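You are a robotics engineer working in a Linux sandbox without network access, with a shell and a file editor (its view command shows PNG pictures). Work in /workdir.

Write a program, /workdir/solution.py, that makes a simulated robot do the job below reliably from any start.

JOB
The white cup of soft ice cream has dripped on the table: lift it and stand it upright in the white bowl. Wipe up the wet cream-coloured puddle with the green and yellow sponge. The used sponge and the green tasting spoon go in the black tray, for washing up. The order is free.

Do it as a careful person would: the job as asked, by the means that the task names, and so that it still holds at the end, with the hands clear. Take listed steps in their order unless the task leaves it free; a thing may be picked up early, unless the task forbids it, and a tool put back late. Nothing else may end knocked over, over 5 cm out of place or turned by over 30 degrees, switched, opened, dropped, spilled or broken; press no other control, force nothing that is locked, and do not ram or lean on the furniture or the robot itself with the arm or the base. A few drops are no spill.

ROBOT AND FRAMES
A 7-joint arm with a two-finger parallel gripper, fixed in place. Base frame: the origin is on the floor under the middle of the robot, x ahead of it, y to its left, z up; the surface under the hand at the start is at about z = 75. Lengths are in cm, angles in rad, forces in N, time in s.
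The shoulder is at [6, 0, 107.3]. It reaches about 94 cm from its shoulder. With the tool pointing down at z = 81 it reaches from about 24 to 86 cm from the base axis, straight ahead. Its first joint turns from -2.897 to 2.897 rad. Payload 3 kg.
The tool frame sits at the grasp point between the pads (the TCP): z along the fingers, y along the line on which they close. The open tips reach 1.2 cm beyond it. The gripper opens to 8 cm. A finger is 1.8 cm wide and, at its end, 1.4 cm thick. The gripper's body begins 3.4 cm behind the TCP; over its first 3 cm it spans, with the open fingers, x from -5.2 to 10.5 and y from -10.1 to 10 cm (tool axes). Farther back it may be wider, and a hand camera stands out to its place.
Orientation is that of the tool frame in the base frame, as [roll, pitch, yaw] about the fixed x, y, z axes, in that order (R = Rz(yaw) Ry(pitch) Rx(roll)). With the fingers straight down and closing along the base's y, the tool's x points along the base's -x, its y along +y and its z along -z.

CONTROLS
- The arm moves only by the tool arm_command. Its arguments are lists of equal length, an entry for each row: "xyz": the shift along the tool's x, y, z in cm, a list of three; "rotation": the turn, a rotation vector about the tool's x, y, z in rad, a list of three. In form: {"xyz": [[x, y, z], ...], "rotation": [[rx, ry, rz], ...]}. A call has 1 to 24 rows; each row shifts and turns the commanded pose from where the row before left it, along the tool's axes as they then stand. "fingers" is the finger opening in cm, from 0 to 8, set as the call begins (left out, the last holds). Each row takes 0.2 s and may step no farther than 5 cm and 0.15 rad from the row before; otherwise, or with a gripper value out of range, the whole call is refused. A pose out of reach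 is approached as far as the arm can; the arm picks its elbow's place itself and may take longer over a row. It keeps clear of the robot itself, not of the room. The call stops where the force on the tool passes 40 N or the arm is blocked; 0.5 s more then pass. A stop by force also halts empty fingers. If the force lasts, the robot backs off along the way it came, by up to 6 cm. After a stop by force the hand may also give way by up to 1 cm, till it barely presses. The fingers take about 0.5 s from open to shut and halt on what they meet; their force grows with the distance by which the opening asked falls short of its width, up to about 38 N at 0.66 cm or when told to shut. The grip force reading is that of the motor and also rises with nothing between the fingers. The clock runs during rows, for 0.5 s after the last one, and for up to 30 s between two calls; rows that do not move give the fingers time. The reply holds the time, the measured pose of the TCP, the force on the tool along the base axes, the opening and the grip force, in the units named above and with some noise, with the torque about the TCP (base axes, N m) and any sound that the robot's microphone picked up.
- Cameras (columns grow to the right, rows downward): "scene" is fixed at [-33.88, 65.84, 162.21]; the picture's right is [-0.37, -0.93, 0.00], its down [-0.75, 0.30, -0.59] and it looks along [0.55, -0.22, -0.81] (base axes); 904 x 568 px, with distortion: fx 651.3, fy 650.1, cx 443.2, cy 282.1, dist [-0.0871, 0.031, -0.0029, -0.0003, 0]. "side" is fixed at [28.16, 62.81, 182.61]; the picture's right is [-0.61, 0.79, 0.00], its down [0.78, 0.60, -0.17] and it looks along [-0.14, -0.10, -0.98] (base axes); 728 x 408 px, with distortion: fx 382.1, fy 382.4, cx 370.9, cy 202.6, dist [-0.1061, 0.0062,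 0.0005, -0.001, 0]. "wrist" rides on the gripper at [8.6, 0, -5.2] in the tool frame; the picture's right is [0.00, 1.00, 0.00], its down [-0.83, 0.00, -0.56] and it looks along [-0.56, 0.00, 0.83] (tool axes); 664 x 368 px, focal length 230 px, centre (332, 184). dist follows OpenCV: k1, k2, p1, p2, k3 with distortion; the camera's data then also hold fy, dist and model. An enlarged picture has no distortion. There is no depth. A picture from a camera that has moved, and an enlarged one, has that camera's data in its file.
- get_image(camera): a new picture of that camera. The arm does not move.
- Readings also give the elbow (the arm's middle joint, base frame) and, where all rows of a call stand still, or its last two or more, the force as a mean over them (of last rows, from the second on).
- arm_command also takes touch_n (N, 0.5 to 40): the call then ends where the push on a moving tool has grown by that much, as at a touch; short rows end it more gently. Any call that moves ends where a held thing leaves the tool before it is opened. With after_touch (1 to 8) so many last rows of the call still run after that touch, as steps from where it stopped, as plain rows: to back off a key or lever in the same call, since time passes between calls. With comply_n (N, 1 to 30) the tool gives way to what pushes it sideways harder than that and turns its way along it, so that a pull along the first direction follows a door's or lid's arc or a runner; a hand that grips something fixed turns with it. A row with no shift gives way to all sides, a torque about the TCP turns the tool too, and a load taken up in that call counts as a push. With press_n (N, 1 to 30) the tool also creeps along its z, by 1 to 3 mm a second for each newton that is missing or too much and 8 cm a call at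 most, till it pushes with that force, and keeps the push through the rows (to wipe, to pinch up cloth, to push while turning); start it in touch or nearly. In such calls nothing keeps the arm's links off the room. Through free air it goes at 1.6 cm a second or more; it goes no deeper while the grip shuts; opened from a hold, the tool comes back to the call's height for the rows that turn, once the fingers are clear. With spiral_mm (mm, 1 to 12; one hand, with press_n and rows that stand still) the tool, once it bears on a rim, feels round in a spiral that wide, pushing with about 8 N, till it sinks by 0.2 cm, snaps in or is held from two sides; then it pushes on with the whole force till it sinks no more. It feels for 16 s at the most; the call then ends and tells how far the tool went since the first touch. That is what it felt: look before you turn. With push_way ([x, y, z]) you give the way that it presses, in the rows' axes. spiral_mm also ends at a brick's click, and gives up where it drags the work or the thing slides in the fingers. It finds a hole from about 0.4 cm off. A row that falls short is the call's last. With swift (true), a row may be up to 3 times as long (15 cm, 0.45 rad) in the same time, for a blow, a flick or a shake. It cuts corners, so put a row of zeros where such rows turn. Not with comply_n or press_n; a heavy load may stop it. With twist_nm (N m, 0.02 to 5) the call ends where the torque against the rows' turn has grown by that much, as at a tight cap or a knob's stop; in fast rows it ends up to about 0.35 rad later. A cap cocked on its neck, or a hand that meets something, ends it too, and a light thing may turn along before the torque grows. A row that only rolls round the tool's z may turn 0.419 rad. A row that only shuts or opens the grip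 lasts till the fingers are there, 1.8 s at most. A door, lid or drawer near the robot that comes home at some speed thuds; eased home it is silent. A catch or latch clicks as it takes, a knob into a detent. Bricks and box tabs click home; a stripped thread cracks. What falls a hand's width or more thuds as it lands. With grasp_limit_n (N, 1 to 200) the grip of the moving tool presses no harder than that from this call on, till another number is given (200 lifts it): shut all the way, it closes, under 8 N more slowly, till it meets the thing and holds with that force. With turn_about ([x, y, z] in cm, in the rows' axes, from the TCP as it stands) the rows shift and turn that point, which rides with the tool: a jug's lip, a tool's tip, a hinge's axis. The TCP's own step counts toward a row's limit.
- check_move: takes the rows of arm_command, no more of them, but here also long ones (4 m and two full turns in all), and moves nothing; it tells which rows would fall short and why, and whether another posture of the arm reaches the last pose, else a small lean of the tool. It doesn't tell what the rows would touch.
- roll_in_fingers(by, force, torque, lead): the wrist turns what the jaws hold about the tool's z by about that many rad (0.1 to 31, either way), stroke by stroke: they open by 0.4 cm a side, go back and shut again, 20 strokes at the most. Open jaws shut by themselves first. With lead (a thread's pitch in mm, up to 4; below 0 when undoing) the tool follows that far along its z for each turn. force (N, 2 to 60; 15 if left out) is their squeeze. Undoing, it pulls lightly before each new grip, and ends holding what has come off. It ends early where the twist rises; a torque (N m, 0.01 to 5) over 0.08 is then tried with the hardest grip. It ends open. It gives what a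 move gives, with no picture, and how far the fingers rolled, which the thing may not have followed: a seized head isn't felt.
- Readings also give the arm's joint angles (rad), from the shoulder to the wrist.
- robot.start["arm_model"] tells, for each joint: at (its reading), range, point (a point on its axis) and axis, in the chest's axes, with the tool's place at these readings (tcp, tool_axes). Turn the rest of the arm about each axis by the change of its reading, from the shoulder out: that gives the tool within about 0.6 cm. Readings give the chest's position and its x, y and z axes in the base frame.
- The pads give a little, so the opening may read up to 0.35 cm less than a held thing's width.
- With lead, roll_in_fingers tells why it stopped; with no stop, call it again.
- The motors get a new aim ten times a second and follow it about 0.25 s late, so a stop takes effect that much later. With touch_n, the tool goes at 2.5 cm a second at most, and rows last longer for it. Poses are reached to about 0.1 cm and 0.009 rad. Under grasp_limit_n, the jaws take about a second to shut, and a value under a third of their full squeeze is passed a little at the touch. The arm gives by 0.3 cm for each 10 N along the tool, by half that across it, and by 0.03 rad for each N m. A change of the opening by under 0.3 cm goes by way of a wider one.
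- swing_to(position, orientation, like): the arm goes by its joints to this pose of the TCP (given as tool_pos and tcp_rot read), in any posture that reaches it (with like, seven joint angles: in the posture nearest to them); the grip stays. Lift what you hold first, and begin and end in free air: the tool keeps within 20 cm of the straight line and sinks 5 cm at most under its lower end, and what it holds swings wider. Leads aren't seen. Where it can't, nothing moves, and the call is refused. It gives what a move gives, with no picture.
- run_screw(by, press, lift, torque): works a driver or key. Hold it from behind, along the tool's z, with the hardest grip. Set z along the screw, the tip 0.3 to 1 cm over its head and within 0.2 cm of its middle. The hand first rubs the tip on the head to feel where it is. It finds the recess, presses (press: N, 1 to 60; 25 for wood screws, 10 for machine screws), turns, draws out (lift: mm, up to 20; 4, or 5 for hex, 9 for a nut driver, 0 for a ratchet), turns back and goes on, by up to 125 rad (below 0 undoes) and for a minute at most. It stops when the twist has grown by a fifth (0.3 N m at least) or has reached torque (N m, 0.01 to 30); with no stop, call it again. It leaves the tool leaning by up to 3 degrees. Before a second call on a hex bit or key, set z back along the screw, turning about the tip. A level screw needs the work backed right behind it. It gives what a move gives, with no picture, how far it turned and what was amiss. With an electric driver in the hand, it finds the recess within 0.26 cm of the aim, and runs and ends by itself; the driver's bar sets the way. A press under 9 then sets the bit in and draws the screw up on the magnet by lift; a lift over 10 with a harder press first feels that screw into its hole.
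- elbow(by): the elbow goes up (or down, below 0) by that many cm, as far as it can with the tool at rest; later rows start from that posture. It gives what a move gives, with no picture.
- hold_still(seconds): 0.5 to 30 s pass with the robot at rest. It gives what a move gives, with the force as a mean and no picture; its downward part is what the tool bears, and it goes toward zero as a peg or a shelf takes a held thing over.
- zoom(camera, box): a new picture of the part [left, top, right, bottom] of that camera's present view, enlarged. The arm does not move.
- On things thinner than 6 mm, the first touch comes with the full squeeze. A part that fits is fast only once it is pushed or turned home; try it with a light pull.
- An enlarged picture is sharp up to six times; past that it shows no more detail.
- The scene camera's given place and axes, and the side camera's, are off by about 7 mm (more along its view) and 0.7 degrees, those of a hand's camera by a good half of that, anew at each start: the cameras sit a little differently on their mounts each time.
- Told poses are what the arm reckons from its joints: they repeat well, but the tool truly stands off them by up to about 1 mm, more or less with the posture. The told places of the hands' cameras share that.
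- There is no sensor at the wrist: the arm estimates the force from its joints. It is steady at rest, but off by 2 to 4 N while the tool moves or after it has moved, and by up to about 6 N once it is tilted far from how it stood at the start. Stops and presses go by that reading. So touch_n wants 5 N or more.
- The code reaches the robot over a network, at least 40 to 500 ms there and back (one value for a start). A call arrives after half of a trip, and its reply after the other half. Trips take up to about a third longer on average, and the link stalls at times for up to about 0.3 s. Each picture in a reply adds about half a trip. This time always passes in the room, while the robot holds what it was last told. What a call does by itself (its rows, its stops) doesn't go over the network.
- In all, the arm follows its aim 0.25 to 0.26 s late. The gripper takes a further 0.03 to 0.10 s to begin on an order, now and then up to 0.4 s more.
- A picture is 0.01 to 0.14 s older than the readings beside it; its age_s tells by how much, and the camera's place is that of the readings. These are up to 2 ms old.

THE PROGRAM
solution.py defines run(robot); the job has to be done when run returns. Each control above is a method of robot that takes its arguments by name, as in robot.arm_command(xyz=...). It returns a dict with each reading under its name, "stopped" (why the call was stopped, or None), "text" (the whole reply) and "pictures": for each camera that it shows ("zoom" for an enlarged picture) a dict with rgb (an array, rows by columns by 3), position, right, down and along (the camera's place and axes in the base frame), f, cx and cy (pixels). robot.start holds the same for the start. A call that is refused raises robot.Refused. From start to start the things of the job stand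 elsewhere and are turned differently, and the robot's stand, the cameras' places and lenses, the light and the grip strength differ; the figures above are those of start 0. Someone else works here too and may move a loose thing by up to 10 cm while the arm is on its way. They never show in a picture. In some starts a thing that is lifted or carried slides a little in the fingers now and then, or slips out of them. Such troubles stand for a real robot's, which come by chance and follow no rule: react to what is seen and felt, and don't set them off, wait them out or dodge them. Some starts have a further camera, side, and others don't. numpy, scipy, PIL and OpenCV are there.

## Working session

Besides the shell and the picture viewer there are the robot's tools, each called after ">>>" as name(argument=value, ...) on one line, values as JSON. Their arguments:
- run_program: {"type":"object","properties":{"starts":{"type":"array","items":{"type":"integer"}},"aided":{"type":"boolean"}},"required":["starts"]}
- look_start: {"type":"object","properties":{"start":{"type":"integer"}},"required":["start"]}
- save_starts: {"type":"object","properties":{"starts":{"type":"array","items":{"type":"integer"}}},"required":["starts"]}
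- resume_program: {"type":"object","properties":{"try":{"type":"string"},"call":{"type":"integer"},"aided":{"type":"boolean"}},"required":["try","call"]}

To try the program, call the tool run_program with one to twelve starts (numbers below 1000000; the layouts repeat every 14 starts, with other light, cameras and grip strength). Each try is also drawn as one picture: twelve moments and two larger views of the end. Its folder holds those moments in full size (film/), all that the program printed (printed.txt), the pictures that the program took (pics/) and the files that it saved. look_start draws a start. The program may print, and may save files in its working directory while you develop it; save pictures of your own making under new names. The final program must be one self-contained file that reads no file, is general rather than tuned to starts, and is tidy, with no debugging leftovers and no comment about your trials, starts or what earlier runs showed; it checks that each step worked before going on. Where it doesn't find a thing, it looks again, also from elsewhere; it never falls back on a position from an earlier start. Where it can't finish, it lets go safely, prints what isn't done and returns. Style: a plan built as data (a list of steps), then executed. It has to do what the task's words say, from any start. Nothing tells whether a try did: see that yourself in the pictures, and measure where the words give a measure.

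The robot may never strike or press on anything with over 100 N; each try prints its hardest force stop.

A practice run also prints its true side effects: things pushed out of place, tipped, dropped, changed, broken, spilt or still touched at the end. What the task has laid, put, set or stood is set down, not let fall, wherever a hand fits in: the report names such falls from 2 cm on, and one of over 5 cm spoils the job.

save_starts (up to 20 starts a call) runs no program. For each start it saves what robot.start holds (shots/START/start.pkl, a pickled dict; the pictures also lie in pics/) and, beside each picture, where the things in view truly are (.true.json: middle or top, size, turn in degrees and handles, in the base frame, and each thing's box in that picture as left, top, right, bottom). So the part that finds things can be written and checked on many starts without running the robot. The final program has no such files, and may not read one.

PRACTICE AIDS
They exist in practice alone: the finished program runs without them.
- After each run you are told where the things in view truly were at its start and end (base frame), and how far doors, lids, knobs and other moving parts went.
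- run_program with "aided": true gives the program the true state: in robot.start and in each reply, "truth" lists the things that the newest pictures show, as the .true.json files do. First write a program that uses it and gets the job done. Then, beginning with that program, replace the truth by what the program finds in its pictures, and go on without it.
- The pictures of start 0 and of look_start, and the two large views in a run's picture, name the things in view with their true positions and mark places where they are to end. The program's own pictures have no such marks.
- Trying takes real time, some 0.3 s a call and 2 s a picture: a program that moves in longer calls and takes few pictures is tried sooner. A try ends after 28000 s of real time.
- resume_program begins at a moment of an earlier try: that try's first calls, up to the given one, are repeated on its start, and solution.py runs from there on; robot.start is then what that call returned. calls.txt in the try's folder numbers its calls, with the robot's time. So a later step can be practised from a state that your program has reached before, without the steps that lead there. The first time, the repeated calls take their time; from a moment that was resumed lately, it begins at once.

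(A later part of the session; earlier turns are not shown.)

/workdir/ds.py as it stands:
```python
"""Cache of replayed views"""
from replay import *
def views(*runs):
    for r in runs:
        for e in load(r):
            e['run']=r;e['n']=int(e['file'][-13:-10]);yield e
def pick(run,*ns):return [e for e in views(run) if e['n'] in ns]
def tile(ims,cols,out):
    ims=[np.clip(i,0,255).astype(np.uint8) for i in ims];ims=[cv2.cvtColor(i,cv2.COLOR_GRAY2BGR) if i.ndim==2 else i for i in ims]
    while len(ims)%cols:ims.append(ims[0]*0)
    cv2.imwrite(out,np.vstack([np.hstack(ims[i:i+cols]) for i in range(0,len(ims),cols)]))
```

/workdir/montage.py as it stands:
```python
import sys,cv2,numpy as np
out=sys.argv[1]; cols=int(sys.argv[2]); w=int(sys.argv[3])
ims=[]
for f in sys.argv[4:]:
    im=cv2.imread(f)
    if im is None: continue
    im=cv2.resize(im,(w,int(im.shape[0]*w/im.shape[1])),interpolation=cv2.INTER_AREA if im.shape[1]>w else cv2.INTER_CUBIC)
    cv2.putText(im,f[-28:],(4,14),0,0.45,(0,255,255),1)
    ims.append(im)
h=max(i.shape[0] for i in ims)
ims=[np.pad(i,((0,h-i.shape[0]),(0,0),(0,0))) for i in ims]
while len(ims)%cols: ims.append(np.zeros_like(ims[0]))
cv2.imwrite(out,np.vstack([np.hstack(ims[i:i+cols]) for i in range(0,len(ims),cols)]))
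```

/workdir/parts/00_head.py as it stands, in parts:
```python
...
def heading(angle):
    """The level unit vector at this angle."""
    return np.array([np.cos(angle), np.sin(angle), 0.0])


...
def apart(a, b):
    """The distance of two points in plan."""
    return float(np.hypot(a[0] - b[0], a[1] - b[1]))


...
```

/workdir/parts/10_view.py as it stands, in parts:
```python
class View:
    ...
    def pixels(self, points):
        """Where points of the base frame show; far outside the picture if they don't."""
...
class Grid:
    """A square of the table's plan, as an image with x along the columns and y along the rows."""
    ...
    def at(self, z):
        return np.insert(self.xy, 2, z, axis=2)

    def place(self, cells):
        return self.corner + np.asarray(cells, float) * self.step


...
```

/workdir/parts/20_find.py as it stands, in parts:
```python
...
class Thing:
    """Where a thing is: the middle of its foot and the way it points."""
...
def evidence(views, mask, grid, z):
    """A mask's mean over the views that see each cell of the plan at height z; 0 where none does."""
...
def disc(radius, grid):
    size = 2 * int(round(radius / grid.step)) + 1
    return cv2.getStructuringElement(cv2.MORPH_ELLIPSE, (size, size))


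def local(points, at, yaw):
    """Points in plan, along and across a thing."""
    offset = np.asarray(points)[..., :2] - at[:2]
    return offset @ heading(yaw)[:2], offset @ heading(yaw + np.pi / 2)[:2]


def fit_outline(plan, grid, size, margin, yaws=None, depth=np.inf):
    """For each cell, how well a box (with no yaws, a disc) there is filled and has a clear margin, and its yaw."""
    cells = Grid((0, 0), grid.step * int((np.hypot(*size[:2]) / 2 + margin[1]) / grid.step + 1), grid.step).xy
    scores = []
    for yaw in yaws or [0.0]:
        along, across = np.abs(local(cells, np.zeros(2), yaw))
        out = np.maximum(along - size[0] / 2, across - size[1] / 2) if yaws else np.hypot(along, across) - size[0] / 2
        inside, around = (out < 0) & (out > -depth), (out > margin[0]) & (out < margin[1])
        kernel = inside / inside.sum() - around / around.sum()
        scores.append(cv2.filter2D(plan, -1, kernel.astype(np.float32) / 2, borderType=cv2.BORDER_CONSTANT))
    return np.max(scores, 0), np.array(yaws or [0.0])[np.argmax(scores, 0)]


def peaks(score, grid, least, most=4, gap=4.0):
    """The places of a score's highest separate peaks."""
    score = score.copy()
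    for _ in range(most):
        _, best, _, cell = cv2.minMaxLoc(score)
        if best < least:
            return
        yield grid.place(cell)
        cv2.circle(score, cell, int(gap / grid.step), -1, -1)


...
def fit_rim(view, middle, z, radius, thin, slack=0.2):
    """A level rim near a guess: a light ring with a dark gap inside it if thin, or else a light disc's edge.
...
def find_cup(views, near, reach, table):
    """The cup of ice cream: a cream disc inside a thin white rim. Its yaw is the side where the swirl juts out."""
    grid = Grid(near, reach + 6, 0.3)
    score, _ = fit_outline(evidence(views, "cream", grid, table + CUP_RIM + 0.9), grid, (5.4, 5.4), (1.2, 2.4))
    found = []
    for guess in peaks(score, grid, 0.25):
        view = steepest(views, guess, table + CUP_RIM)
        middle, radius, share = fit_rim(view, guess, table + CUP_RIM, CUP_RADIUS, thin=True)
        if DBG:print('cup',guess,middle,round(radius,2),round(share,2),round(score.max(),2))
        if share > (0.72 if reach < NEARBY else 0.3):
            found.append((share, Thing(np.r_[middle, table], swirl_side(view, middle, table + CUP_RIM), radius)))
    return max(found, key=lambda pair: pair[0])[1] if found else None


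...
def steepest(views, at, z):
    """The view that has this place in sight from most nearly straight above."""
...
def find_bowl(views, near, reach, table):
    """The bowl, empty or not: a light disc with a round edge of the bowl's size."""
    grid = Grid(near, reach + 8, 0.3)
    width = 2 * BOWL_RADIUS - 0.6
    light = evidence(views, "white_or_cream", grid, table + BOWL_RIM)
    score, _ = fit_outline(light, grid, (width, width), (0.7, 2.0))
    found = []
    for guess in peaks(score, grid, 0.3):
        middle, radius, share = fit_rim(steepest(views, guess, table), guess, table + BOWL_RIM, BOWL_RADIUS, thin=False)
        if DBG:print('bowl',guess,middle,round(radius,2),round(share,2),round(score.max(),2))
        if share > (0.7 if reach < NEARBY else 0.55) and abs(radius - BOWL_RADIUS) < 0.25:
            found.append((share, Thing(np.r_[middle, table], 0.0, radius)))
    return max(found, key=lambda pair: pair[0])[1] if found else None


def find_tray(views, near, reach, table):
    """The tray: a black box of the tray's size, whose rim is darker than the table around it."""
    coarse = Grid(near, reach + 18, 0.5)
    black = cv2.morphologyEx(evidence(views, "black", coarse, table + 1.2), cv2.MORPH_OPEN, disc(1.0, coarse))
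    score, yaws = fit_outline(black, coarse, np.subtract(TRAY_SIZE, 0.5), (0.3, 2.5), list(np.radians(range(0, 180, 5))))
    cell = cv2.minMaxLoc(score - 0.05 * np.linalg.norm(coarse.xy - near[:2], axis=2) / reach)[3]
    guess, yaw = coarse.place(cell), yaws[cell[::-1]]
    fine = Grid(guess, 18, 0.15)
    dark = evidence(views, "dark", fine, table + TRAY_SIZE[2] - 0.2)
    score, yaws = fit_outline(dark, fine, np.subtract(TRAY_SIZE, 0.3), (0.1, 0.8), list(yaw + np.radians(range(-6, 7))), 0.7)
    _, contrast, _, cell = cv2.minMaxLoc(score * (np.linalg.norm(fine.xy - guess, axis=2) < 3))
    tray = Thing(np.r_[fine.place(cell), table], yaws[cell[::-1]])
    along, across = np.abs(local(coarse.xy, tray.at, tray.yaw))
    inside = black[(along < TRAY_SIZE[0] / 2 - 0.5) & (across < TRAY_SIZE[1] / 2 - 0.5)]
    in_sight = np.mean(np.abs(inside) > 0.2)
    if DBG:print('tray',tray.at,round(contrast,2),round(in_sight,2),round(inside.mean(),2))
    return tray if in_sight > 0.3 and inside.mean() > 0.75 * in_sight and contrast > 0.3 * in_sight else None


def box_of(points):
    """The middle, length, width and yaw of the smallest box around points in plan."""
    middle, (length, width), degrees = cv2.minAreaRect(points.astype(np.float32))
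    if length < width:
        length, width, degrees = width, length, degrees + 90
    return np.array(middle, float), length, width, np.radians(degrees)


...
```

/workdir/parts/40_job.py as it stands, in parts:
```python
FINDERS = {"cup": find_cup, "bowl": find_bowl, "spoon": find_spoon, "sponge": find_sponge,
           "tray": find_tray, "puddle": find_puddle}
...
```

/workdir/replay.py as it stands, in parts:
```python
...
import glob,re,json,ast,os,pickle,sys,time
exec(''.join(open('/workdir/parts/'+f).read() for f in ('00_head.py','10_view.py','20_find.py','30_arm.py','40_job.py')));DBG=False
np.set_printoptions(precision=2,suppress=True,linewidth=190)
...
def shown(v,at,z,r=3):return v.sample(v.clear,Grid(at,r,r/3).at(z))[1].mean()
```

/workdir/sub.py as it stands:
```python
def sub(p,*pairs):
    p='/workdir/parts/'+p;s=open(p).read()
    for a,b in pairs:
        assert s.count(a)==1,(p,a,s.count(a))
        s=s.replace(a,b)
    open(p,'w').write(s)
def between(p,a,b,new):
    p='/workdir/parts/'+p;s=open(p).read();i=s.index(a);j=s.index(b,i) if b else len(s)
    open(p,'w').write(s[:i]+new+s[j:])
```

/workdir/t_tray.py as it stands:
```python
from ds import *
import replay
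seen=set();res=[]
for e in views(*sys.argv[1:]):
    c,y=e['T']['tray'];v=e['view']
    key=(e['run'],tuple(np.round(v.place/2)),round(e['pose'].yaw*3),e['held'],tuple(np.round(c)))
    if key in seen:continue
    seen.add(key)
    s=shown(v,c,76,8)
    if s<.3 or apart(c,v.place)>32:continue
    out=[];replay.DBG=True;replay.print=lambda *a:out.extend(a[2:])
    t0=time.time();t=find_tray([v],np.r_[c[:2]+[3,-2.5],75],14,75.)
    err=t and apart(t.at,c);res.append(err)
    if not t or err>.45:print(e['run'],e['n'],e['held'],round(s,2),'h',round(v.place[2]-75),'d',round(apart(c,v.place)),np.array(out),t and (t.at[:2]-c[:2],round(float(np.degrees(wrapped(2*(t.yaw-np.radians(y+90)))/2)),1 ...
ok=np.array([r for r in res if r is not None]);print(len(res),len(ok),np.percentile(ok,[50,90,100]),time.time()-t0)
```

View /workdir/v/a.png

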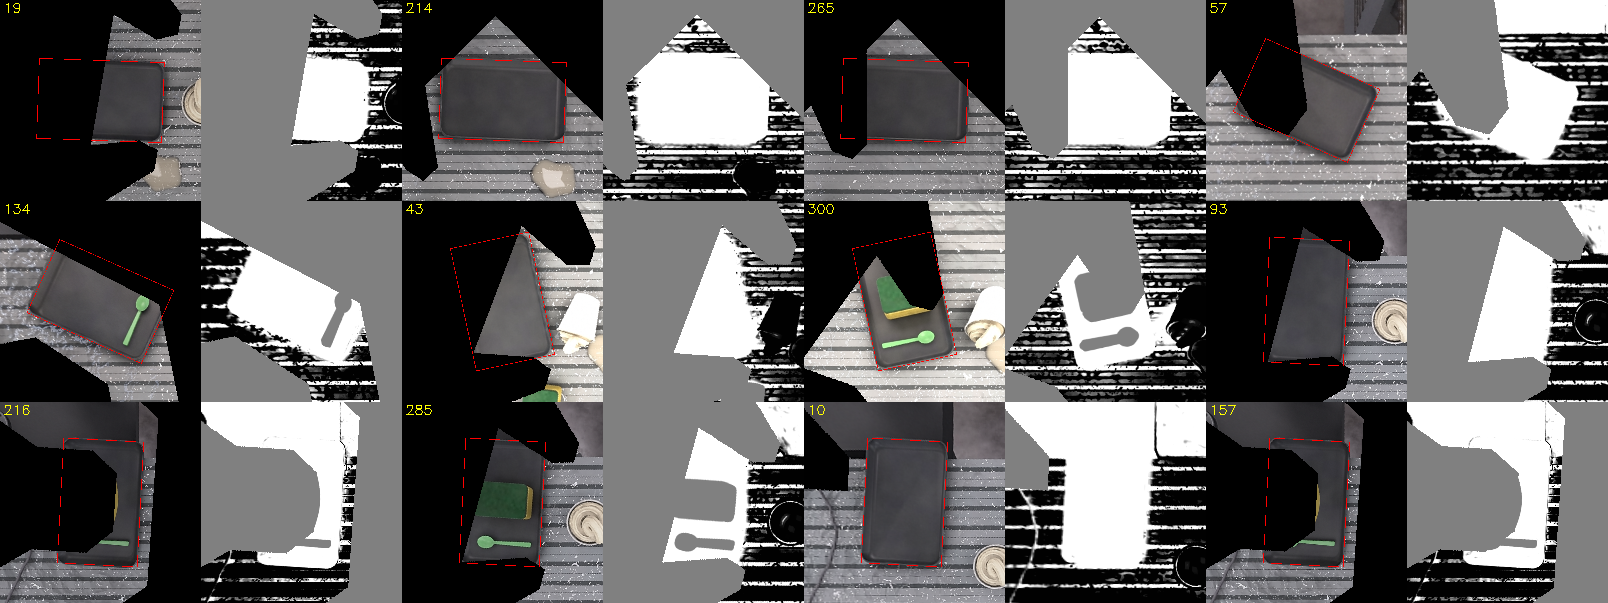

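```bash
cd /workdir; cat > ed.py <<'E'
from sub import *
between('20_find.py','def fit_outline','def peaks','''def outside(points, at, yaw, size):
    """How far points lie outside a box in plan; with no yaw, outside a disc."""
    along, across = np.abs(local(points, at, yaw or 0.0))
    return np.hypot(along, across) - size[0] / 2 if yaw is None else np.maximum(along - size[0] / 2, across - size[1] / 2)


def fit_outline(plan, grid, size, margin, yaw=None, depth=np.inf):
    """For each cell, how well a box or disc there is filled, to this depth from its edge, and has a clear margin."""
    cells = Grid((0, 0), grid.step * int((np.hypot(*size[:2]) / 2 + margin[1]) / grid.step + 1), grid.step).xy
    out = outside(cells, np.zeros(2), yaw, size)
    inside, around = (out < 0) & (out > -depth), (out > margin[0]) & (out < margin[1])
    kernel = inside / inside.sum() - around / around.sum()
    return cv2.filter2D(plan, -1, kernel.astype(np.float32) / 2, borderType=cv2.BORDER_CONSTANT)


''')
sub('20_find.py',('score, _ = fit_outline(evidence','score = fit_outline(evidence'),('score, _ = fit_outline(light','score = fit_outline(light'))
between('20_find.py','def find_tray','def box_of','''def find_tray(views, near, reach, table):
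    """The tray: a black box of the tray's size, whose rim shows against the table on a long and a short side."""
    size, middle, yaws = np.subtract(TRAY_SIZE, 0.3), near[:2], np.radians(np.arange(0, 180, 4))
    for span, step, filling in ((reach, 0.3, 0.7), (1.2, 0.12, 0.0)):
        grid = Grid(middle, span + 16, step)
        black, dark = (evidence(views, mask, grid, table + TRAY_SIZE[2] - 0.2) for mask in ("black", "dark"))
        black = cv2.morphologyEx(black, cv2.MORPH_OPEN, disc(1.0, grid))
        scores = np.array([fit_outline(dark, grid, size, (0.1, 0.9), yaw, 0.7)
                           + (filling and filling * fit_outline(black, grid, size, (0.3, 2.5), yaw)) for yaw in yaws])
        off = np.linalg.norm(grid.xy - middle, axis=2) / span
        best, row, column = np.unravel_index(np.argmax(scores - 0.02 * off - (off > 1)), scores.shape)
        middle, yaw = grid.xy[row, column], yaws[best]
        yaws = yaw + np.radians(np.arange(-3, 4))
    out = outside(grid.xy, middle, yaw, size)
    long_side = np.abs(local(grid.xy, middle, yaw)[1]) > size[1] / 2 - 0.8
    edges = [dark[side & (out < 0) & (out > -0.7)].mean() - dark[side & (out > 0.1) & (out < 0.9)].mean()
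             for side in (long_side, ~long_side)]
    in_sight, filled = np.mean(np.abs(black[out < -0.5]) > 0.2), black[out < -0.5].mean()
    if DBG:print('tray',middle,*np.round(edges,2),round(in_sight,2),round(filled,2))
    return Thing(np.r_[middle, table], yaw) if min(edges) > 0.12 and filled > max(0.8 * in_sight, 0.25) else None


''')
E
python3 ed.py; sed -i 's/c\[:2\]+\[3,-2.5\]/c[:2]+[2,-1.5]/' t_tray.py
python3 t_tray.py 009_start0 009_start1 009_start8 009_start2 008_start0
```

```text
009_start0 10 None 1.0 h 34 d 27 [0.57 0.59 1.   0.99] (array([-0.14,  0.86]), -1.0)
009_start0 15 None 1.0 h 46 d 29 [0.77 0.62 0.99 0.98] (array([-0.02,  1.04]), 0.0)
009_start0 20 None 0.41 h 30 d 23 [0.21 0.66 0.48 0.47] (array([0.76, 0.8 ]), -3.0)
009_start0 54 None 0.61 h 43 d 28 [0.53 0.75 0.64 0.63] (array([-0.26,  1.04]), -2.0)
009_start0 74 None 0.59 h 42 d 28 [0.52 0.74 0.64 0.63] (array([-0.26,  1.04]), -2.0)
009_start0 163 sponge 0.47 h 9 d 9 [0.46 0.42 0.4  0.16] None
009_start1 19 None 0.53 h 29 d 21 [0.63 0.34 0.56 0.55] (array([ 1.06, -0.1 ]), -2.0)
009_start1 104 None 0.69 h 42 d 29 [0.79 0.34 0.67 0.67] (array([ 1.06, -0.22]), 0.0)
009_start1 214 None 1.0 h 29 d 30 [0.52 0.67 0.99 0.98] (array([0.28, 0.86]), -1.0)
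009_start1 248 sponge 0.71 h 23 d 9 [0.51 1.26 0.73 0.7 ] (array([ 0.04, -0.52]), 2.0)
009_start1 265 None 0.84 h 29 d 30 [0.63 0.42 0.81 0.68] (array([0.28, 3.08]), -2.0)
009_start1 280 sponge 0.71 h 23 d 9 [0.53 1.31 0.75 0.72] (array([ 0.04, -0.52]), 2.0)
009_start1 713 None 0.96 h 29 d 31 [0.52 0.64 0.97 0.97] (array([0.16, 0.98]), -1.0)
009_start1 743 None 0.84 h 29 d 31 [0.41 0.41 0.75 0.74] (array([0.28, 0.98]), -2.0)
009_start8 52 None 0.57 h 41 d 26 [0.56 0.4  0.68 0.68] (array([0.58, 0.38]), 1.0)
009_start8 91 None 0.51 h 16 d 30 [0.5  0.24 0.54 0.49] (array([1.36, 1.16]), 0.0)
009_start8 112 spoon 0.45 h 6 d 12 [0.22 0.6  0.37 0.19] None
009_start8 134 sponge 0.82 h 23 d 29 [0.37 0.25 0.79 0.79] (array([-0.44,  0.44]), 4.0)
009_start8 186 None 0.94 h 11 d 10 [0.57 0.68 0.5  0.47] (array([-0.14,  0.5 ]), -2.0)
009_start2 7 None 1.0 h 31 d 23 [0.68 0.91 1.   0.99] (array([-0.44,  0.26]), 0.0)
009_start2 19 None 0.55 h 30 d 18 [0.36 0.93 0.64 0.63] (array([0.58, 0.08]), 0.0)
009_start2 43 None 0.61 h 29 d 21 [0.3  0.25 0.64 0.63] (array([0.94, 0.08]), -7.0)
009_start2 146 spoon 0.65 h 7 d 11 [0.26 0.52 0.56 0.42] None
009_start2 154 None 0.37 h 29 d 24 [0.67 0.22 0.3  0.29] (array([0.04, 1.04]), 0.0)
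009_start2 258 sponge 0.49 h 9 d 9 [0.48 0.4  0.49 0.44] (array([-0.14,  0.5 ]), 0.0)
009_start2 346 None 0.82 h 9 d 9 [0.31 0.32 0.32 0.25] None
009_start2 352 sponge 0.33 h 24 d 28 [0.32 0.28 0.43 0.41] (array([ 1.36, -1.54]), -12.0)
008_start0 10 None 1.0 h 34 d 27 [0.58 0.6  1.   0.99] (array([-0.14,  0.98]), -1.0)
008_start0 15 None 1.0 h 46 d 29 [0.78 0.62 0.99 0.98] (array([-0.02,  1.16]), 0.0)
008_start0 20 None 0.41 h 29 d 23 [0.2  0.66 0.47 0.47] (array([0.76, 0.86]), -3.0)
008_start0 93 None 0.78 h 29 d 18 [0.3  0.17 0.83 0.83] (array([ 0.88, -0.22]), -1.0)
008_start0 221 sponge 0.43 h 9 d 9 [0.48 0.46 0.37 0.18] None
008_start0 285 None 0.78 h 30 d 18 [0.27 0.35 0.48 0.46] (array([ 0.76, -1.06]), -6.0)
94 89 [0.3  1.07 3.09] 1.2454397678375244
```

```bash
cd /workdir; cat > t_any.py <<'E'
from ds import *
import replay
name=sys.argv[1];seen=set();res=[];bad=[]
Z={'cup':7,'bowl':4.5,'spoon':.3,'sponge':3,'tray':1.5}[name];R={'cup':3,'bowl':4.5,'spoon':3,'sponge':3.5,'tray':8}[name]
for e in views(*sys.argv[2:]):
    if name not in e['T'] or e['held']==name:continue
    c,y=e['T'][name];v=e['view']
    key=(e['run'],tuple(np.round(v.place/2)),round(e['pose'].yaw*3),e['held'],tuple(np.round(c)),tuple(np.round(e['T']['cup'][0])) if name=='bowl' else 0)
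    if key in seen:continue
    seen.add(key)
    s=shown(v,c,75+Z,R)
    if s<.6 or apart(c,v.place)>22:continue
    lv=75.
    if name=='cup':
        if c[2]<80:continue
        lv+=.7*(c[2]>80.8)
    if name in('spoon','sponge') and apart(c,e['T']['tray'][0])<10:lv+=.4
    out=[];replay.DBG=True;replay.print=lambda *a:out.append(' '.join(map(str,a[1:])))
    t=FINDERS[name]([v],np.r_[c[:2]+[.5,-.4],lv],14,lv)
    err=t and apart(t.at,c);res.append(err)
    if not t or err>.45:
        bad.append(e['file']);print(e['run'],e['n'],e['held'],round(s,2),'h',round(v.place[2]-75),'d',round(apart(c,v.place)),'cupin' if apart(e['T']['cup'][0],e['T']['bowl'][0])<2 else '',c[:2],out[:2],t and (t.at[:2]-c[:2]))
ok=np.array([r for r in res if r is not None]);print(len(res),len(ok),np.percentile(ok,[50,90,100]))
os.system('python3 montage.py v/a.png 4 420 '+' '.join(bad[::max(1,len(bad)//16+1)][:16]))
E
python3 t_any.py bowl 009_start0 009_start1 009_start8 009_start2 008_start0 | cut -c1-220
```

```text
009_start0 48 None 1.0 h 30 d 0 cupin [31.1 80. ] ['[31.2 80.4] [31.15 80.1 ] 5.59 0.36 0.53', '[29.4 65.1] [30.41 64.33] 5.57 0.29 0.53'] None
009_start0 57 None 1.0 h 42 d 5 cupin [31.1 80. ] ['[30.6 80.4] [31.15 80.1 ] 5.6 0.07 0.53', '[30.  65.4] [31.05 65.71] 5.16 0.14 0.53'] None
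009_start0 70 None 1.0 h 30 d 0 cupin [31.1 80. ] ['[30.9 80.4] [31.12 80.07] 5.58 0.36 0.54', '[29.1 65.1] [30.26 64.36] 5.57 0.25 0.54'] None
009_start0 227 None 1.0 h 29 d 16 cupin [31.1 80. ] ['[31.2 83.7] [30.18 82.74] 5.24 0.2 0.6'] None
009_start1 86 None 1.0 h 29 d 1 cupin [37.8 83. ] ['[38.2 83.1] [37.91 82.82] 5.53 0.54 0.57', '[32.2 65.4] [32.52 64.36] 5.51 0.28 0.57'] None
009_start1 97 None 1.0 h 42 d 5 cupin [37.8 83. ] ['[37.6 83.1] [37.9  82.82] 5.57 0.09 0.52', '[30.7 67.2] [30.54 68.15] 5.75 0.21 0.52'] None
009_start1 480 None 0.98 h 29 d 20 cupin [37.8 83. ] ['[37.9 87. ] [37.51 87.39] 5.75 0.49 0.41', '[41.2 84.9] [40.46 84.85] 5.39 0.53 0.41'] None
009_start8 46 None 1.0 h 28 d 0 cupin [37.1 75.4] ['[36.6 76.4] [37.05 75.53] 5.62 0.16 0.53', '[31.8 64.1] [32.78 64.28] 5.51 0.29 0.53'] None
009_start8 52 None 1.0 h 41 d 15 cupin [37.1 75.4] ['[37.8 78.2] [37.12 78.3 ] 5.67 0.27 0.63', '[29.4 65. ] [28.81 64.37] 5.16 0.21 0.63'] None
009_start8 54 None 1.0 h 41 d 3 cupin [37.1 75.4] ['[36.9 74.9] [37.1  75.48] 5.63 0.0 0.51', '[30.9 65.6] [31.79 66.68] 5.67 0.12 0.51'] None
009_start8 120 None 1.0 h 28 d 16 cupin [37.1 75.4] ['[41.4 74.6] [41.64 74.84] 5.81 0.32 0.6', '[27.6 67.1] [26.94 67.67] 5.49 0.16 0.6'] None
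009_start8 264 None 1.0 h 28 d 13 cupin [37.1 75.4] ['[38.4 77.3] [37.82 77.97] 5.29 0.19 0.58'] None
31 19 [0.21 0.29 0.38]
```

View /workdir/v/a.png

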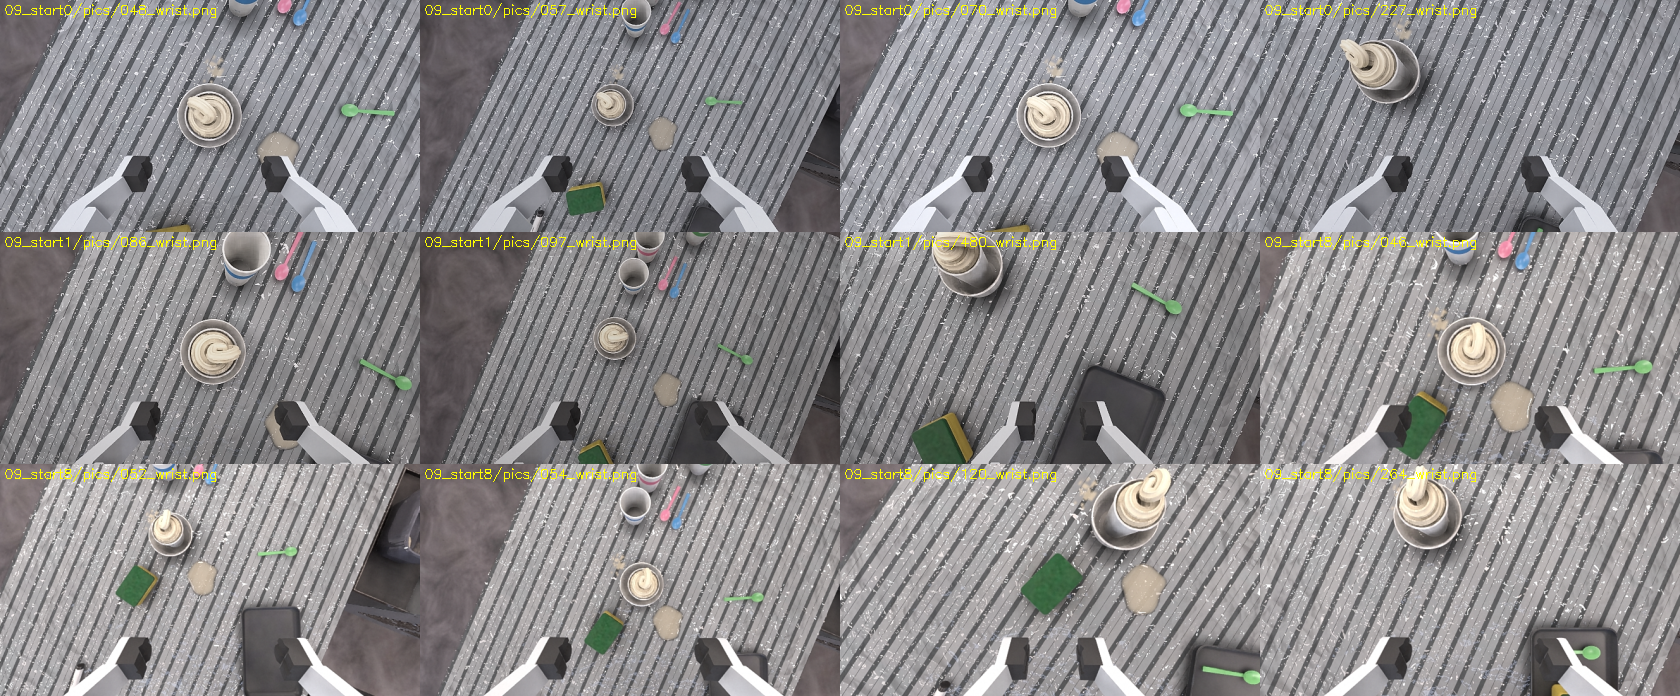

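```bash
cd /workdir; cat > ed.py <<'E'
from sub import *
between('20_find.py','def find_bowl','def find_tray','''def find_bowl(views, near, reach, table):
    """The bowl: a light disc with a round edge of the bowl's size, or a thin ring where the cup shades its inside."""
    grid = Grid(near, reach + 8, 0.3)
    width = 2 * BOWL_RADIUS - 0.6
    score = fit_outline(evidence(views, "white_or_cream", grid, table + BOWL_RIM), grid, (width, width), (0.7, 2.0))
    found = []
    for guess, thin in product(peaks(score, grid, 0.3), (False, True)):
        middle, radius, share = fit_rim(steepest(views, guess, table), guess, table + BOWL_RIM, BOWL_RADIUS, thin)
        if DBG:print('bowl',guess,thin,middle,round(radius,2),round(share,2),round(score.max(),2))
        if share > (0.7 if reach < NEARBY or thin else 0.55) and abs(radius - BOWL_RADIUS) < 0.25:
            found.append((share - 0.2 * thin, Thing(np.r_[middle, table], 0.0, radius)))
    return max(found, key=lambda pair: pair[0])[1] if found else None


''')
E
python3 ed.py; sed -i 's/out\[:2\]/out[:int(os.environ.get("N",2))]/; s/if not t or err>.45:/if not t or err>.45 or os.environ.get("ALL"):/' t_any.py
ALL=1 python3 t_any.py bowl 009_start0 009_start1 009_start8 009_start2 008_start0 | cut -c1-220
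```

```text
009_start0 18 None 1.0 h 30 d 0  [31.1 80. ] ['[30.9 80.1] False [31.11 80.09] 5.53 1.0 0.98', '[30.9 80.1] True [31.13 80.13] 5.29 0.5 0.98'] [0.01 0.09]
009_start0 35 cup 0.86 h 23 d 9  [31.1 80. ] ['[31.5 80.4] False [31.17 80.08] 5.53 1.0 0.78', '[31.5 80.4] True [31.21 80.14] 5.3 0.5 0.78'] [0.07 0.08]
009_start0 48 None 1.0 h 30 d 0 cupin [31.1 80. ] ['[31.2 80.4] False [31.15 80.1 ] 5.59 0.36 0.53', '[31.2 80.4] True [31.15 80.1 ] 5.41 0.99 0.53'] [0.05 0.1 ]
009_start0 57 None 1.0 h 42 d 5 cupin [31.1 80. ] ['[30.6 80.4] False [31.15 80.1 ] 5.6 0.07 0.53', '[30.6 80.4] True [31.15 80.13] 5.37 0.92 0.53'] [0.05 0.13]
009_start0 70 None 1.0 h 30 d 0 cupin [31.1 80. ] ['[30.9 80.4] False [31.12 80.07] 5.58 0.36 0.54', '[30.9 80.4] True [31.11 80.07] 5.4 0.97 0.54'] [0.01 0.07]
009_start0 227 None 1.0 h 29 d 16 cupin [31.1 80. ] ['[31.2 83.7] False [30.18 82.74] 5.24 0.2 0.6', '[31.2 83.7] True [30.31 83.64] 5.22 0.44 0.6'] None
009_start1 17 None 1.0 h 29 d 0  [37.8 83. ] ['[37.9 82.8] False [37.97 82.85] 5.5 1.0 0.99', '[37.9 82.8] True [37.97 82.91] 5.25 0.5 0.99'] [ 0.17 -0.15]
009_start1 34 cup 0.94 h 23 d 8  [37.8 83. ] ['[38.2 83.1] False [37.99 82.9 ] 5.49 1.0 0.87', '[38.2 83.1] True [38.   82.95] 5.25 0.5 0.87'] [ 0.19 -0.1 ]
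009_start1 86 None 1.0 h 29 d 1 cupin [37.8 83. ] ['[38.2 83.1] False [37.91 82.82] 5.53 0.54 0.57', '[38.2 83.1] True [37.91 82.83] 5.37 0.98 0.57'] [ 0.11 -0.17]
009_start1 97 None 1.0 h 42 d 5 cupin [37.8 83. ] ['[37.6 83.1] False [37.9  82.82] 5.57 0.09 0.52', '[37.6 83.1] True [37.9  82.83] 5.35 0.97 0.52'] [ 0.1  -0.17]
009_start1 480 None 0.98 h 29 d 20 cupin [37.8 83. ] ['[37.9 87. ] False [37.51 87.39] 5.75 0.49 0.41', '[37.9 87. ] True [37.89 87.08] 5.7 0.4 0.41'] None
009_start8 12 None 1.0 h 29 d 17  [37.1 75.4] ['[37.2 75.8] False [37.13 75.67] 5.6 0.99 0.92', '[37.2 75.8] True [37.13 75.72] 5.33 0.5 0.92'] [0.03 0.27]
009_start8 15 None 1.0 h 45 d 16  [37.1 75.4] ['[37.2 75.5] False [37.18 75.62] 5.59 0.98 0.9', '[37.2 75.5] True [37.22 75.68] 5.27 0.5 0.9'] [0.08 0.22]
009_start8 18 None 1.0 h 28 d 1  [37.1 75.4] ['[36.9 75.5] False [37.08 75.5 ] 5.57 1.0 0.93', '[36.9 75.5] True [37.1  75.54] 5.3 0.5 0.93'] [-0.02  0.1 ]
009_start8 20 None 1.0 h 28 d 12  [37.1 75.4] ['[37.2 75.8] False [37.08 75.65] 5.58 0.96 0.84', '[37.2 75.8] True [37.02 75.69] 5.32 0.5 0.84'] [-0.02  0.25]
009_start8 25 None 0.67 h 20 d 12  [37.1 75.4] ['[37.5 76.1] False [36.94 75.7 ] 5.63 0.96 0.57', '[37.5 76.1] True [36.95 75.75] 5.38 0.59 0.57'] [-0.16  0.3 ]
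009_start8 30 cup 0.73 h 18 d 12  [37.1 75.4] ['[37.5 76.4] False [36.88 75.7 ] 5.67 0.81 0.54', '[37.5 76.4] True [36.85 75.73] 5.43 0.54 0.54'] [-0.22  0.3 ]
009_start8 34 cup 0.88 h 22 d 8  [37.1 75.4] ['[37.5 75.8] False [37.12 75.5 ] 5.58 1.0 0.75', '[37.5 75.8] True [37.15 75.54] 5.33 0.5 0.75'] [0.02 0.1 ]
009_start8 46 None 1.0 h 28 d 0 cupin [37.1 75.4] ['[36.6 76.4] False [37.05 75.53] 5.62 0.16 0.53', '[36.6 76.4] True [37.06 75.54] 5.43 0.96 0.53'] [-0.04  0.14]
009_start8 52 None 1.0 h 41 d 15 cupin [37.1 75.4] ['[37.8 78.2] False [37.12 78.3 ] 5.67 0.27 0.63', '[37.8 78.2] True [37.06 78.26] 5.51 0.33 0.63'] None
009_start8 54 None 1.0 h 41 d 3 cupin [37.1 75.4] ['[36.9 74.9] False [37.1  75.48] 5.63 0.0 0.51', '[36.9 74.9] True [37.08 75.46] 5.4 0.87 0.51'] [-0.02  0.06]
009_start8 120 None 1.0 h 28 d 16 cupin [37.1 75.4] ['[41.4 74.6] False [41.64 74.84] 5.81 0.32 0.6', '[41.4 74.6] True [41.09 75.54] 5.51 0.41 0.6'] None
009_start8 264 None 1.0 h 28 d 13 cupin [37.1 75.4] ['[38.4 77.3] False [37.82 77.97] 5.29 0.19 0.58', '[38.4 77.3] True [39.46 76.64] 5.21 0.39 0.58'] None
009_start2 17 None 1.0 h 29 d 1  [45.2 80.6] ['[45.  80.7] False [45.01 80.71] 5.55 1.0 0.64', '[45.  80.7] True [45.04 80.72] 5.35 0.5 0.64'] [-0.19  0.11]
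009_start2 41 None 1.0 h 29 d 1  [45.2 80.6] ['[45. 81.] False [45.02 80.72] 5.57 0.99 0.64', '[45. 81.] True [45.05 80.71] 5.35 0.49 0.64'] [-0.18  0.12]
009_start2 52 None 1.0 h 42 d 8  [45.2 80.6] ['[45.3 80.7] False [45.04 80.75] 5.55 0.94 0.57', '[45.3 80.7] True [45.05 80.8 ] 5.3 0.45 0.57'] [-0.16  0.15]
008_start0 18 None 1.0 h 29 d 0  [31.1 80. ] ['[30.9 80.1] False [31.13 80.1 ] 5.55 1.0 0.98', '[30.9 80.1] True [31.17 80.14] 5.3 0.5 0.98'] [0.03 0.1 ]
008_start0 89 None 1.0 h 30 d 0  [31.1 80. ] ['[30.9 80.1] False [31.14 80.09] 5.53 1.0 0.97', '[30.9 80.1] True [31.16 80.15] 5.29 0.5 0.97'] [0.04 0.09]
008_start0 338 None 1.0 h 30 d 16  [31.1 80. ] ['[30.9 80.1] False [31.19 80.18] 5.55 1.0 0.94', '[30.9 80.1] True [31.2  80.22] 5.3 0.5 0.94'] [0.09 0.18]
008_start0 479 None 1.0 h 30 d 0  [31.1 80. ] ['[30.9 80.1] False [31.14 80.12] 5.55 1.0 0.97', '[30.9 80.1] True [31.17 80.17] 5.3 0.5 0.97'] [0.04 0.12]
008_start0 560 None 1.0 h 30 d 16  [31.1 80. ] ['[30.9 80.1] False [31.16 80.18] 5.55 1.0 0.93', '[30.9 80.1] True [31.18 80.22] 5.3 0.5 0.93'] [0.06 0.18]
31 26 [0.2  0.27 0.38]
```

```bash
cd /workdir; python3 t_any.py sponge 009_start0 009_start1 009_start8 009_start2 008_start0 | cut -c1-220; cp v/a.png v/b.png;  python3 t_any.py spoon 009_start0 009_start1 009_start8 009_start2 008_start0 | cut -c1-220
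```

```text
009_start0 128 None 1.0 h 12 d 9 cupin [ 4.5 75.6] ['[ 4.19 76.12] 8.4 6.4 0.95'] [-0.31  0.52]
009_start0 130 None 0.86 h 8 d 9 cupin [ 4.5 75.6] ['[ 6.09 73.55] 5.8 4.42 0.82'] None
009_start1 218 None 1.0 h 11 d 9 cupin [ 4.4 74.7] ['[ 4.92 75.08] 7.99 6.28 0.9'] [0.52 0.38]
009_start1 221 None 0.82 h 7 d 9 cupin [ 4.4 74.7] [] None
009_start1 269 None 1.0 h 11 d 9 cupin [ 4.8 75.1] ['[ 5.29 75.39] 7.72 6.25 0.85'] None
009_start1 271 None 0.82 h 7 d 9 cupin [ 4.8 75.1] [] None
009_start1 300 None 1.0 h 11 d 8 cupin [ 5.3 75.7] ['[ 5.79 75.98] 8.07 6.25 0.88'] [0.49 0.28]
009_start1 302 None 0.82 h 7 d 8 cupin [ 5.3 75.7] [] None
009_start1 488 None 1.0 h 11 d 9 cupin [ 5.6 75.8] ['[ 6.05 76.09] 7.83 6.21 0.84'] [0.45 0.29]
009_start1 503 None 0.82 h 7 d 9 cupin [ 5.6 75.8] [] None
009_start1 532 None 1.0 h 11 d 9 cupin [ 6.1 76.3] ['[ 6.56 76.68] 7.91 6.26 0.85'] [0.46 0.38]
009_start1 534 None 0.84 h 7 d 9 cupin [ 6.1 76.3] [] None
009_start1 717 None 1.0 h 12 d 8 cupin [ 6.6 76.8] ['[ 7.08 77.19] 8.02 6.29 0.86'] [0.48 0.39]
009_start1 719 None 0.82 h 7 d 8 cupin [ 6.6 76.8] [] None
009_start8 18 None 0.63 h 28 d 16  [21.3 79.3] ['[21.46 78.01] 10.04 5.57 0.7'] None
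009_start8 127 None 0.86 h 7 d 8 cupin [21.3 79.3] ['[24.5  79.05] 2.9 2.8 0.83'] None
009_start8 186 None 1.0 h 11 d 8 cupin [17.7 37.1] ['[17.59 37.47] 7.4 6.45 0.87'] None
009_start2 140 spoon 1.0 h 16 d 20  [21.3 75.1] ['[20.51 74.78] 8.71 5.36 0.77'] None
009_start2 158 None 1.0 h 12 d 9  [21.3 75.1] ['[21.06 75.87] 8.37 6.44 0.91'] [-0.24  0.77]
009_start2 161 None 0.86 h 8 d 8  [21.3 75.1] ['[21.52 72.74] 4.51 4.33 0.82'] None
009_start2 189 None 0.88 h 8 d 9  [21.2 75.1] ['[21.59 72.39] 5.78 3.79 0.78'] None
009_start2 214 None 1.0 h 12 d 9  [21.  75.9] ['[20.76 76.49] 8.3 6.38 0.95'] [-0.24  0.59]
009_start2 217 None 0.88 h 8 d 9  [21.  75.9] ['[21.31 73.19] 5.74 3.78 0.8'] None
009_start2 346 None 0.9 h 9 d 9  [13.7 52.7] ['[16.57 52.68] 5.21 3.68 0.79'] None
009_start2 550 None 0.88 h 9 d 9  [13.6 53.5] ['[16.43 53.27] 5.64 3.57 0.8'] None
008_start0 159 None 1.0 h 12 d 9  [ 4.5 75.6] ['[ 4.25 76.07] 8.42 6.4 0.95'] [-0.25  0.47]
008_start0 161 None 0.84 h 8 d 8  [ 4.5 75.6] ['[ 5.84 73.76] 5.0 4.65 0.78'] None
008_start0 188 None 1.0 h 12 d 9  [ 4.6 75.7] ['[ 4.36 76.12] 8.56 6.4 0.89'] [-0.24  0.42]
008_start0 190 None 0.84 h 8 d 8  [ 4.6 75.7] ['[ 5.99 73.74] 5.93 4.73 0.83'] None
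008_start0 231 None 0.96 h 30 d 17  [10.6 33.5] ['[11.12 33.64] 8.69 6.32 0.93'] [0.52 0.14]
97 78 [0.2  0.54 0.81]
009_start0 157 sponge 0.73 h 16 d 12 cupin [ 9.7 42. ] ['[11.4  42.19] 9.27 [1.27 1.78] 1.78'] None
009_start1 7 None 0.8 h 30 d 20  [47.  50.2] ['[47.13 51.83] 8.24 [1.37 1.25] 1.38'] None
009_start1 12 None 1.0 h 30 d 18  [47.  50.2] ['[47.35 50.09] 10.96 [1.6  1.44] 1.84'] None
009_start8 25 None 0.71 h 20 d 18  [44.8 47.5] ['[45.91 44.87] 7.7 [2.72 0.97] 2.72'] None
009_start8 27 None 0.63 h 16 d 18  [44.8 47.5] ['[44.51 47.82] 7.1 [1.55 1.13] 1.55'] None
009_start8 30 cup 0.82 h 18 d 18  [44.8 47.5] ['[45.36 46.01] 9.98 [2.68 1.14] 2.68'] [ 0.15 -0.66]
009_start8 155 sponge 0.65 h 15 d 12 cupin [25.8 42.1] ['[27.02 39.71] 6.86 [2.79 1.09] 2.79'] None
009_start8 157 sponge 0.69 h 15 d 13 cupin [25.8 42.1] ['[26.91 39.92] 7.6 [2.8  1.16] 2.8'] None
009_start8 159 sponge 0.92 h 23 d 13 cupin [25.8 42.1] ['[26.7  40.24] 7.99 [2.86 1.22] 2.86'] None
009_start8 186 None 1.0 h 11 d 13 cupin [25.8 42.1] ['[26.53 40.87] 9.42 [2.86 1.3 ] 2.86'] None
009_start2 64 None 0.98 h 42 d 20  [42.4 33.3] ['[43.53 34.6 ] 9.07 [2.7  1.08] 2.7'] None
009_start2 100 None 1.0 h 17 d 8  [42.4 33.3] ['[44.99 36.02] 4.6 [2.44 2.45] 2.45'] None
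009_start2 240 None 0.9 h 29 d 17  [14.1 61.2] ['[13.13 61.52] 10.02 [2.5  1.38] 2.5'] [-0.71  0.28]
009_start2 344 None 1.0 h 13 d 13  [14.1 61.2] ['[15.83 61.02] 8.38 [2.78 1.16] 2.78'] None
009_start2 346 None 0.69 h 9 d 13  [14.1 61.2] ['[16.65 60.92] 6.37 [2.81 1.46] 2.81'] None
114 101 [0.18 0.31 0.77]
```

```bash
cd /workdir; cat > t_a.py <<'E'
from ds import *
E=pick('009_start0',128,130)+pick('009_start1',218,221)+pick('009_start8',127,186)+pick('009_start2',158,161,100,344,64)+pick('009_start1',12)
ims=[]
for e in E:
    v=e['view'];m=np.dstack([v.green*0,v.green,v.green_or_yellow])*127+127
    ims+=[cv2.resize(v.rgb[...,::-1],(415,230),interpolation=cv2.INTER_AREA),cv2.resize(m,(415,230),interpolation=cv2.INTER_AREA)]
tile(ims,4,'v/a.png')
e=E[3];v=e['view'];print(v.rgb[140:290:12,332].tolist())
e=E[8];v=e['view'];c=e['T']['spoon'];print([v.rgb[tuple(np.rint(v.pixels(c[0]+heading(np.radians(c[1]))*k)).astype(int)[::-1])].tolist() for k in np.arange(-5,5,1)])
E
python3 t_a.py
```

```text
[[86, 85, 85], [40, 41, 41], [37, 32, 17], [107, 91, 46], [111, 94, 47], [118, 101, 47], [29, 47, 33], [32, 62, 39], [40, 63, 46], [40, 62, 45], [36, 56, 40], [35, 52, 39], [40, 57, 44]]Traceback (most recent call last):
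  File "/workdir/t_a.py", line 9, in <module>
    e=E[8];v=e['view'];c=e['T']['spoon'];print([v.rgb[tuple(np.rint(v.pixels(c[0]+heading(np.radians(c[1]))*k)).astype(int)[::-1])].tolist() for k in np.arange(-5,5,1)])
                                                ~~~~~^^^^^^^^^^^^^^^^^^^^^^^^^^^^^^^^^^^^^^^^^^^^^^^^^^^^^^^^^^^^^^^^^^^^^^^^^^^^^^
IndexError: index 728 is out of bounds for axis 1 with size 664
```

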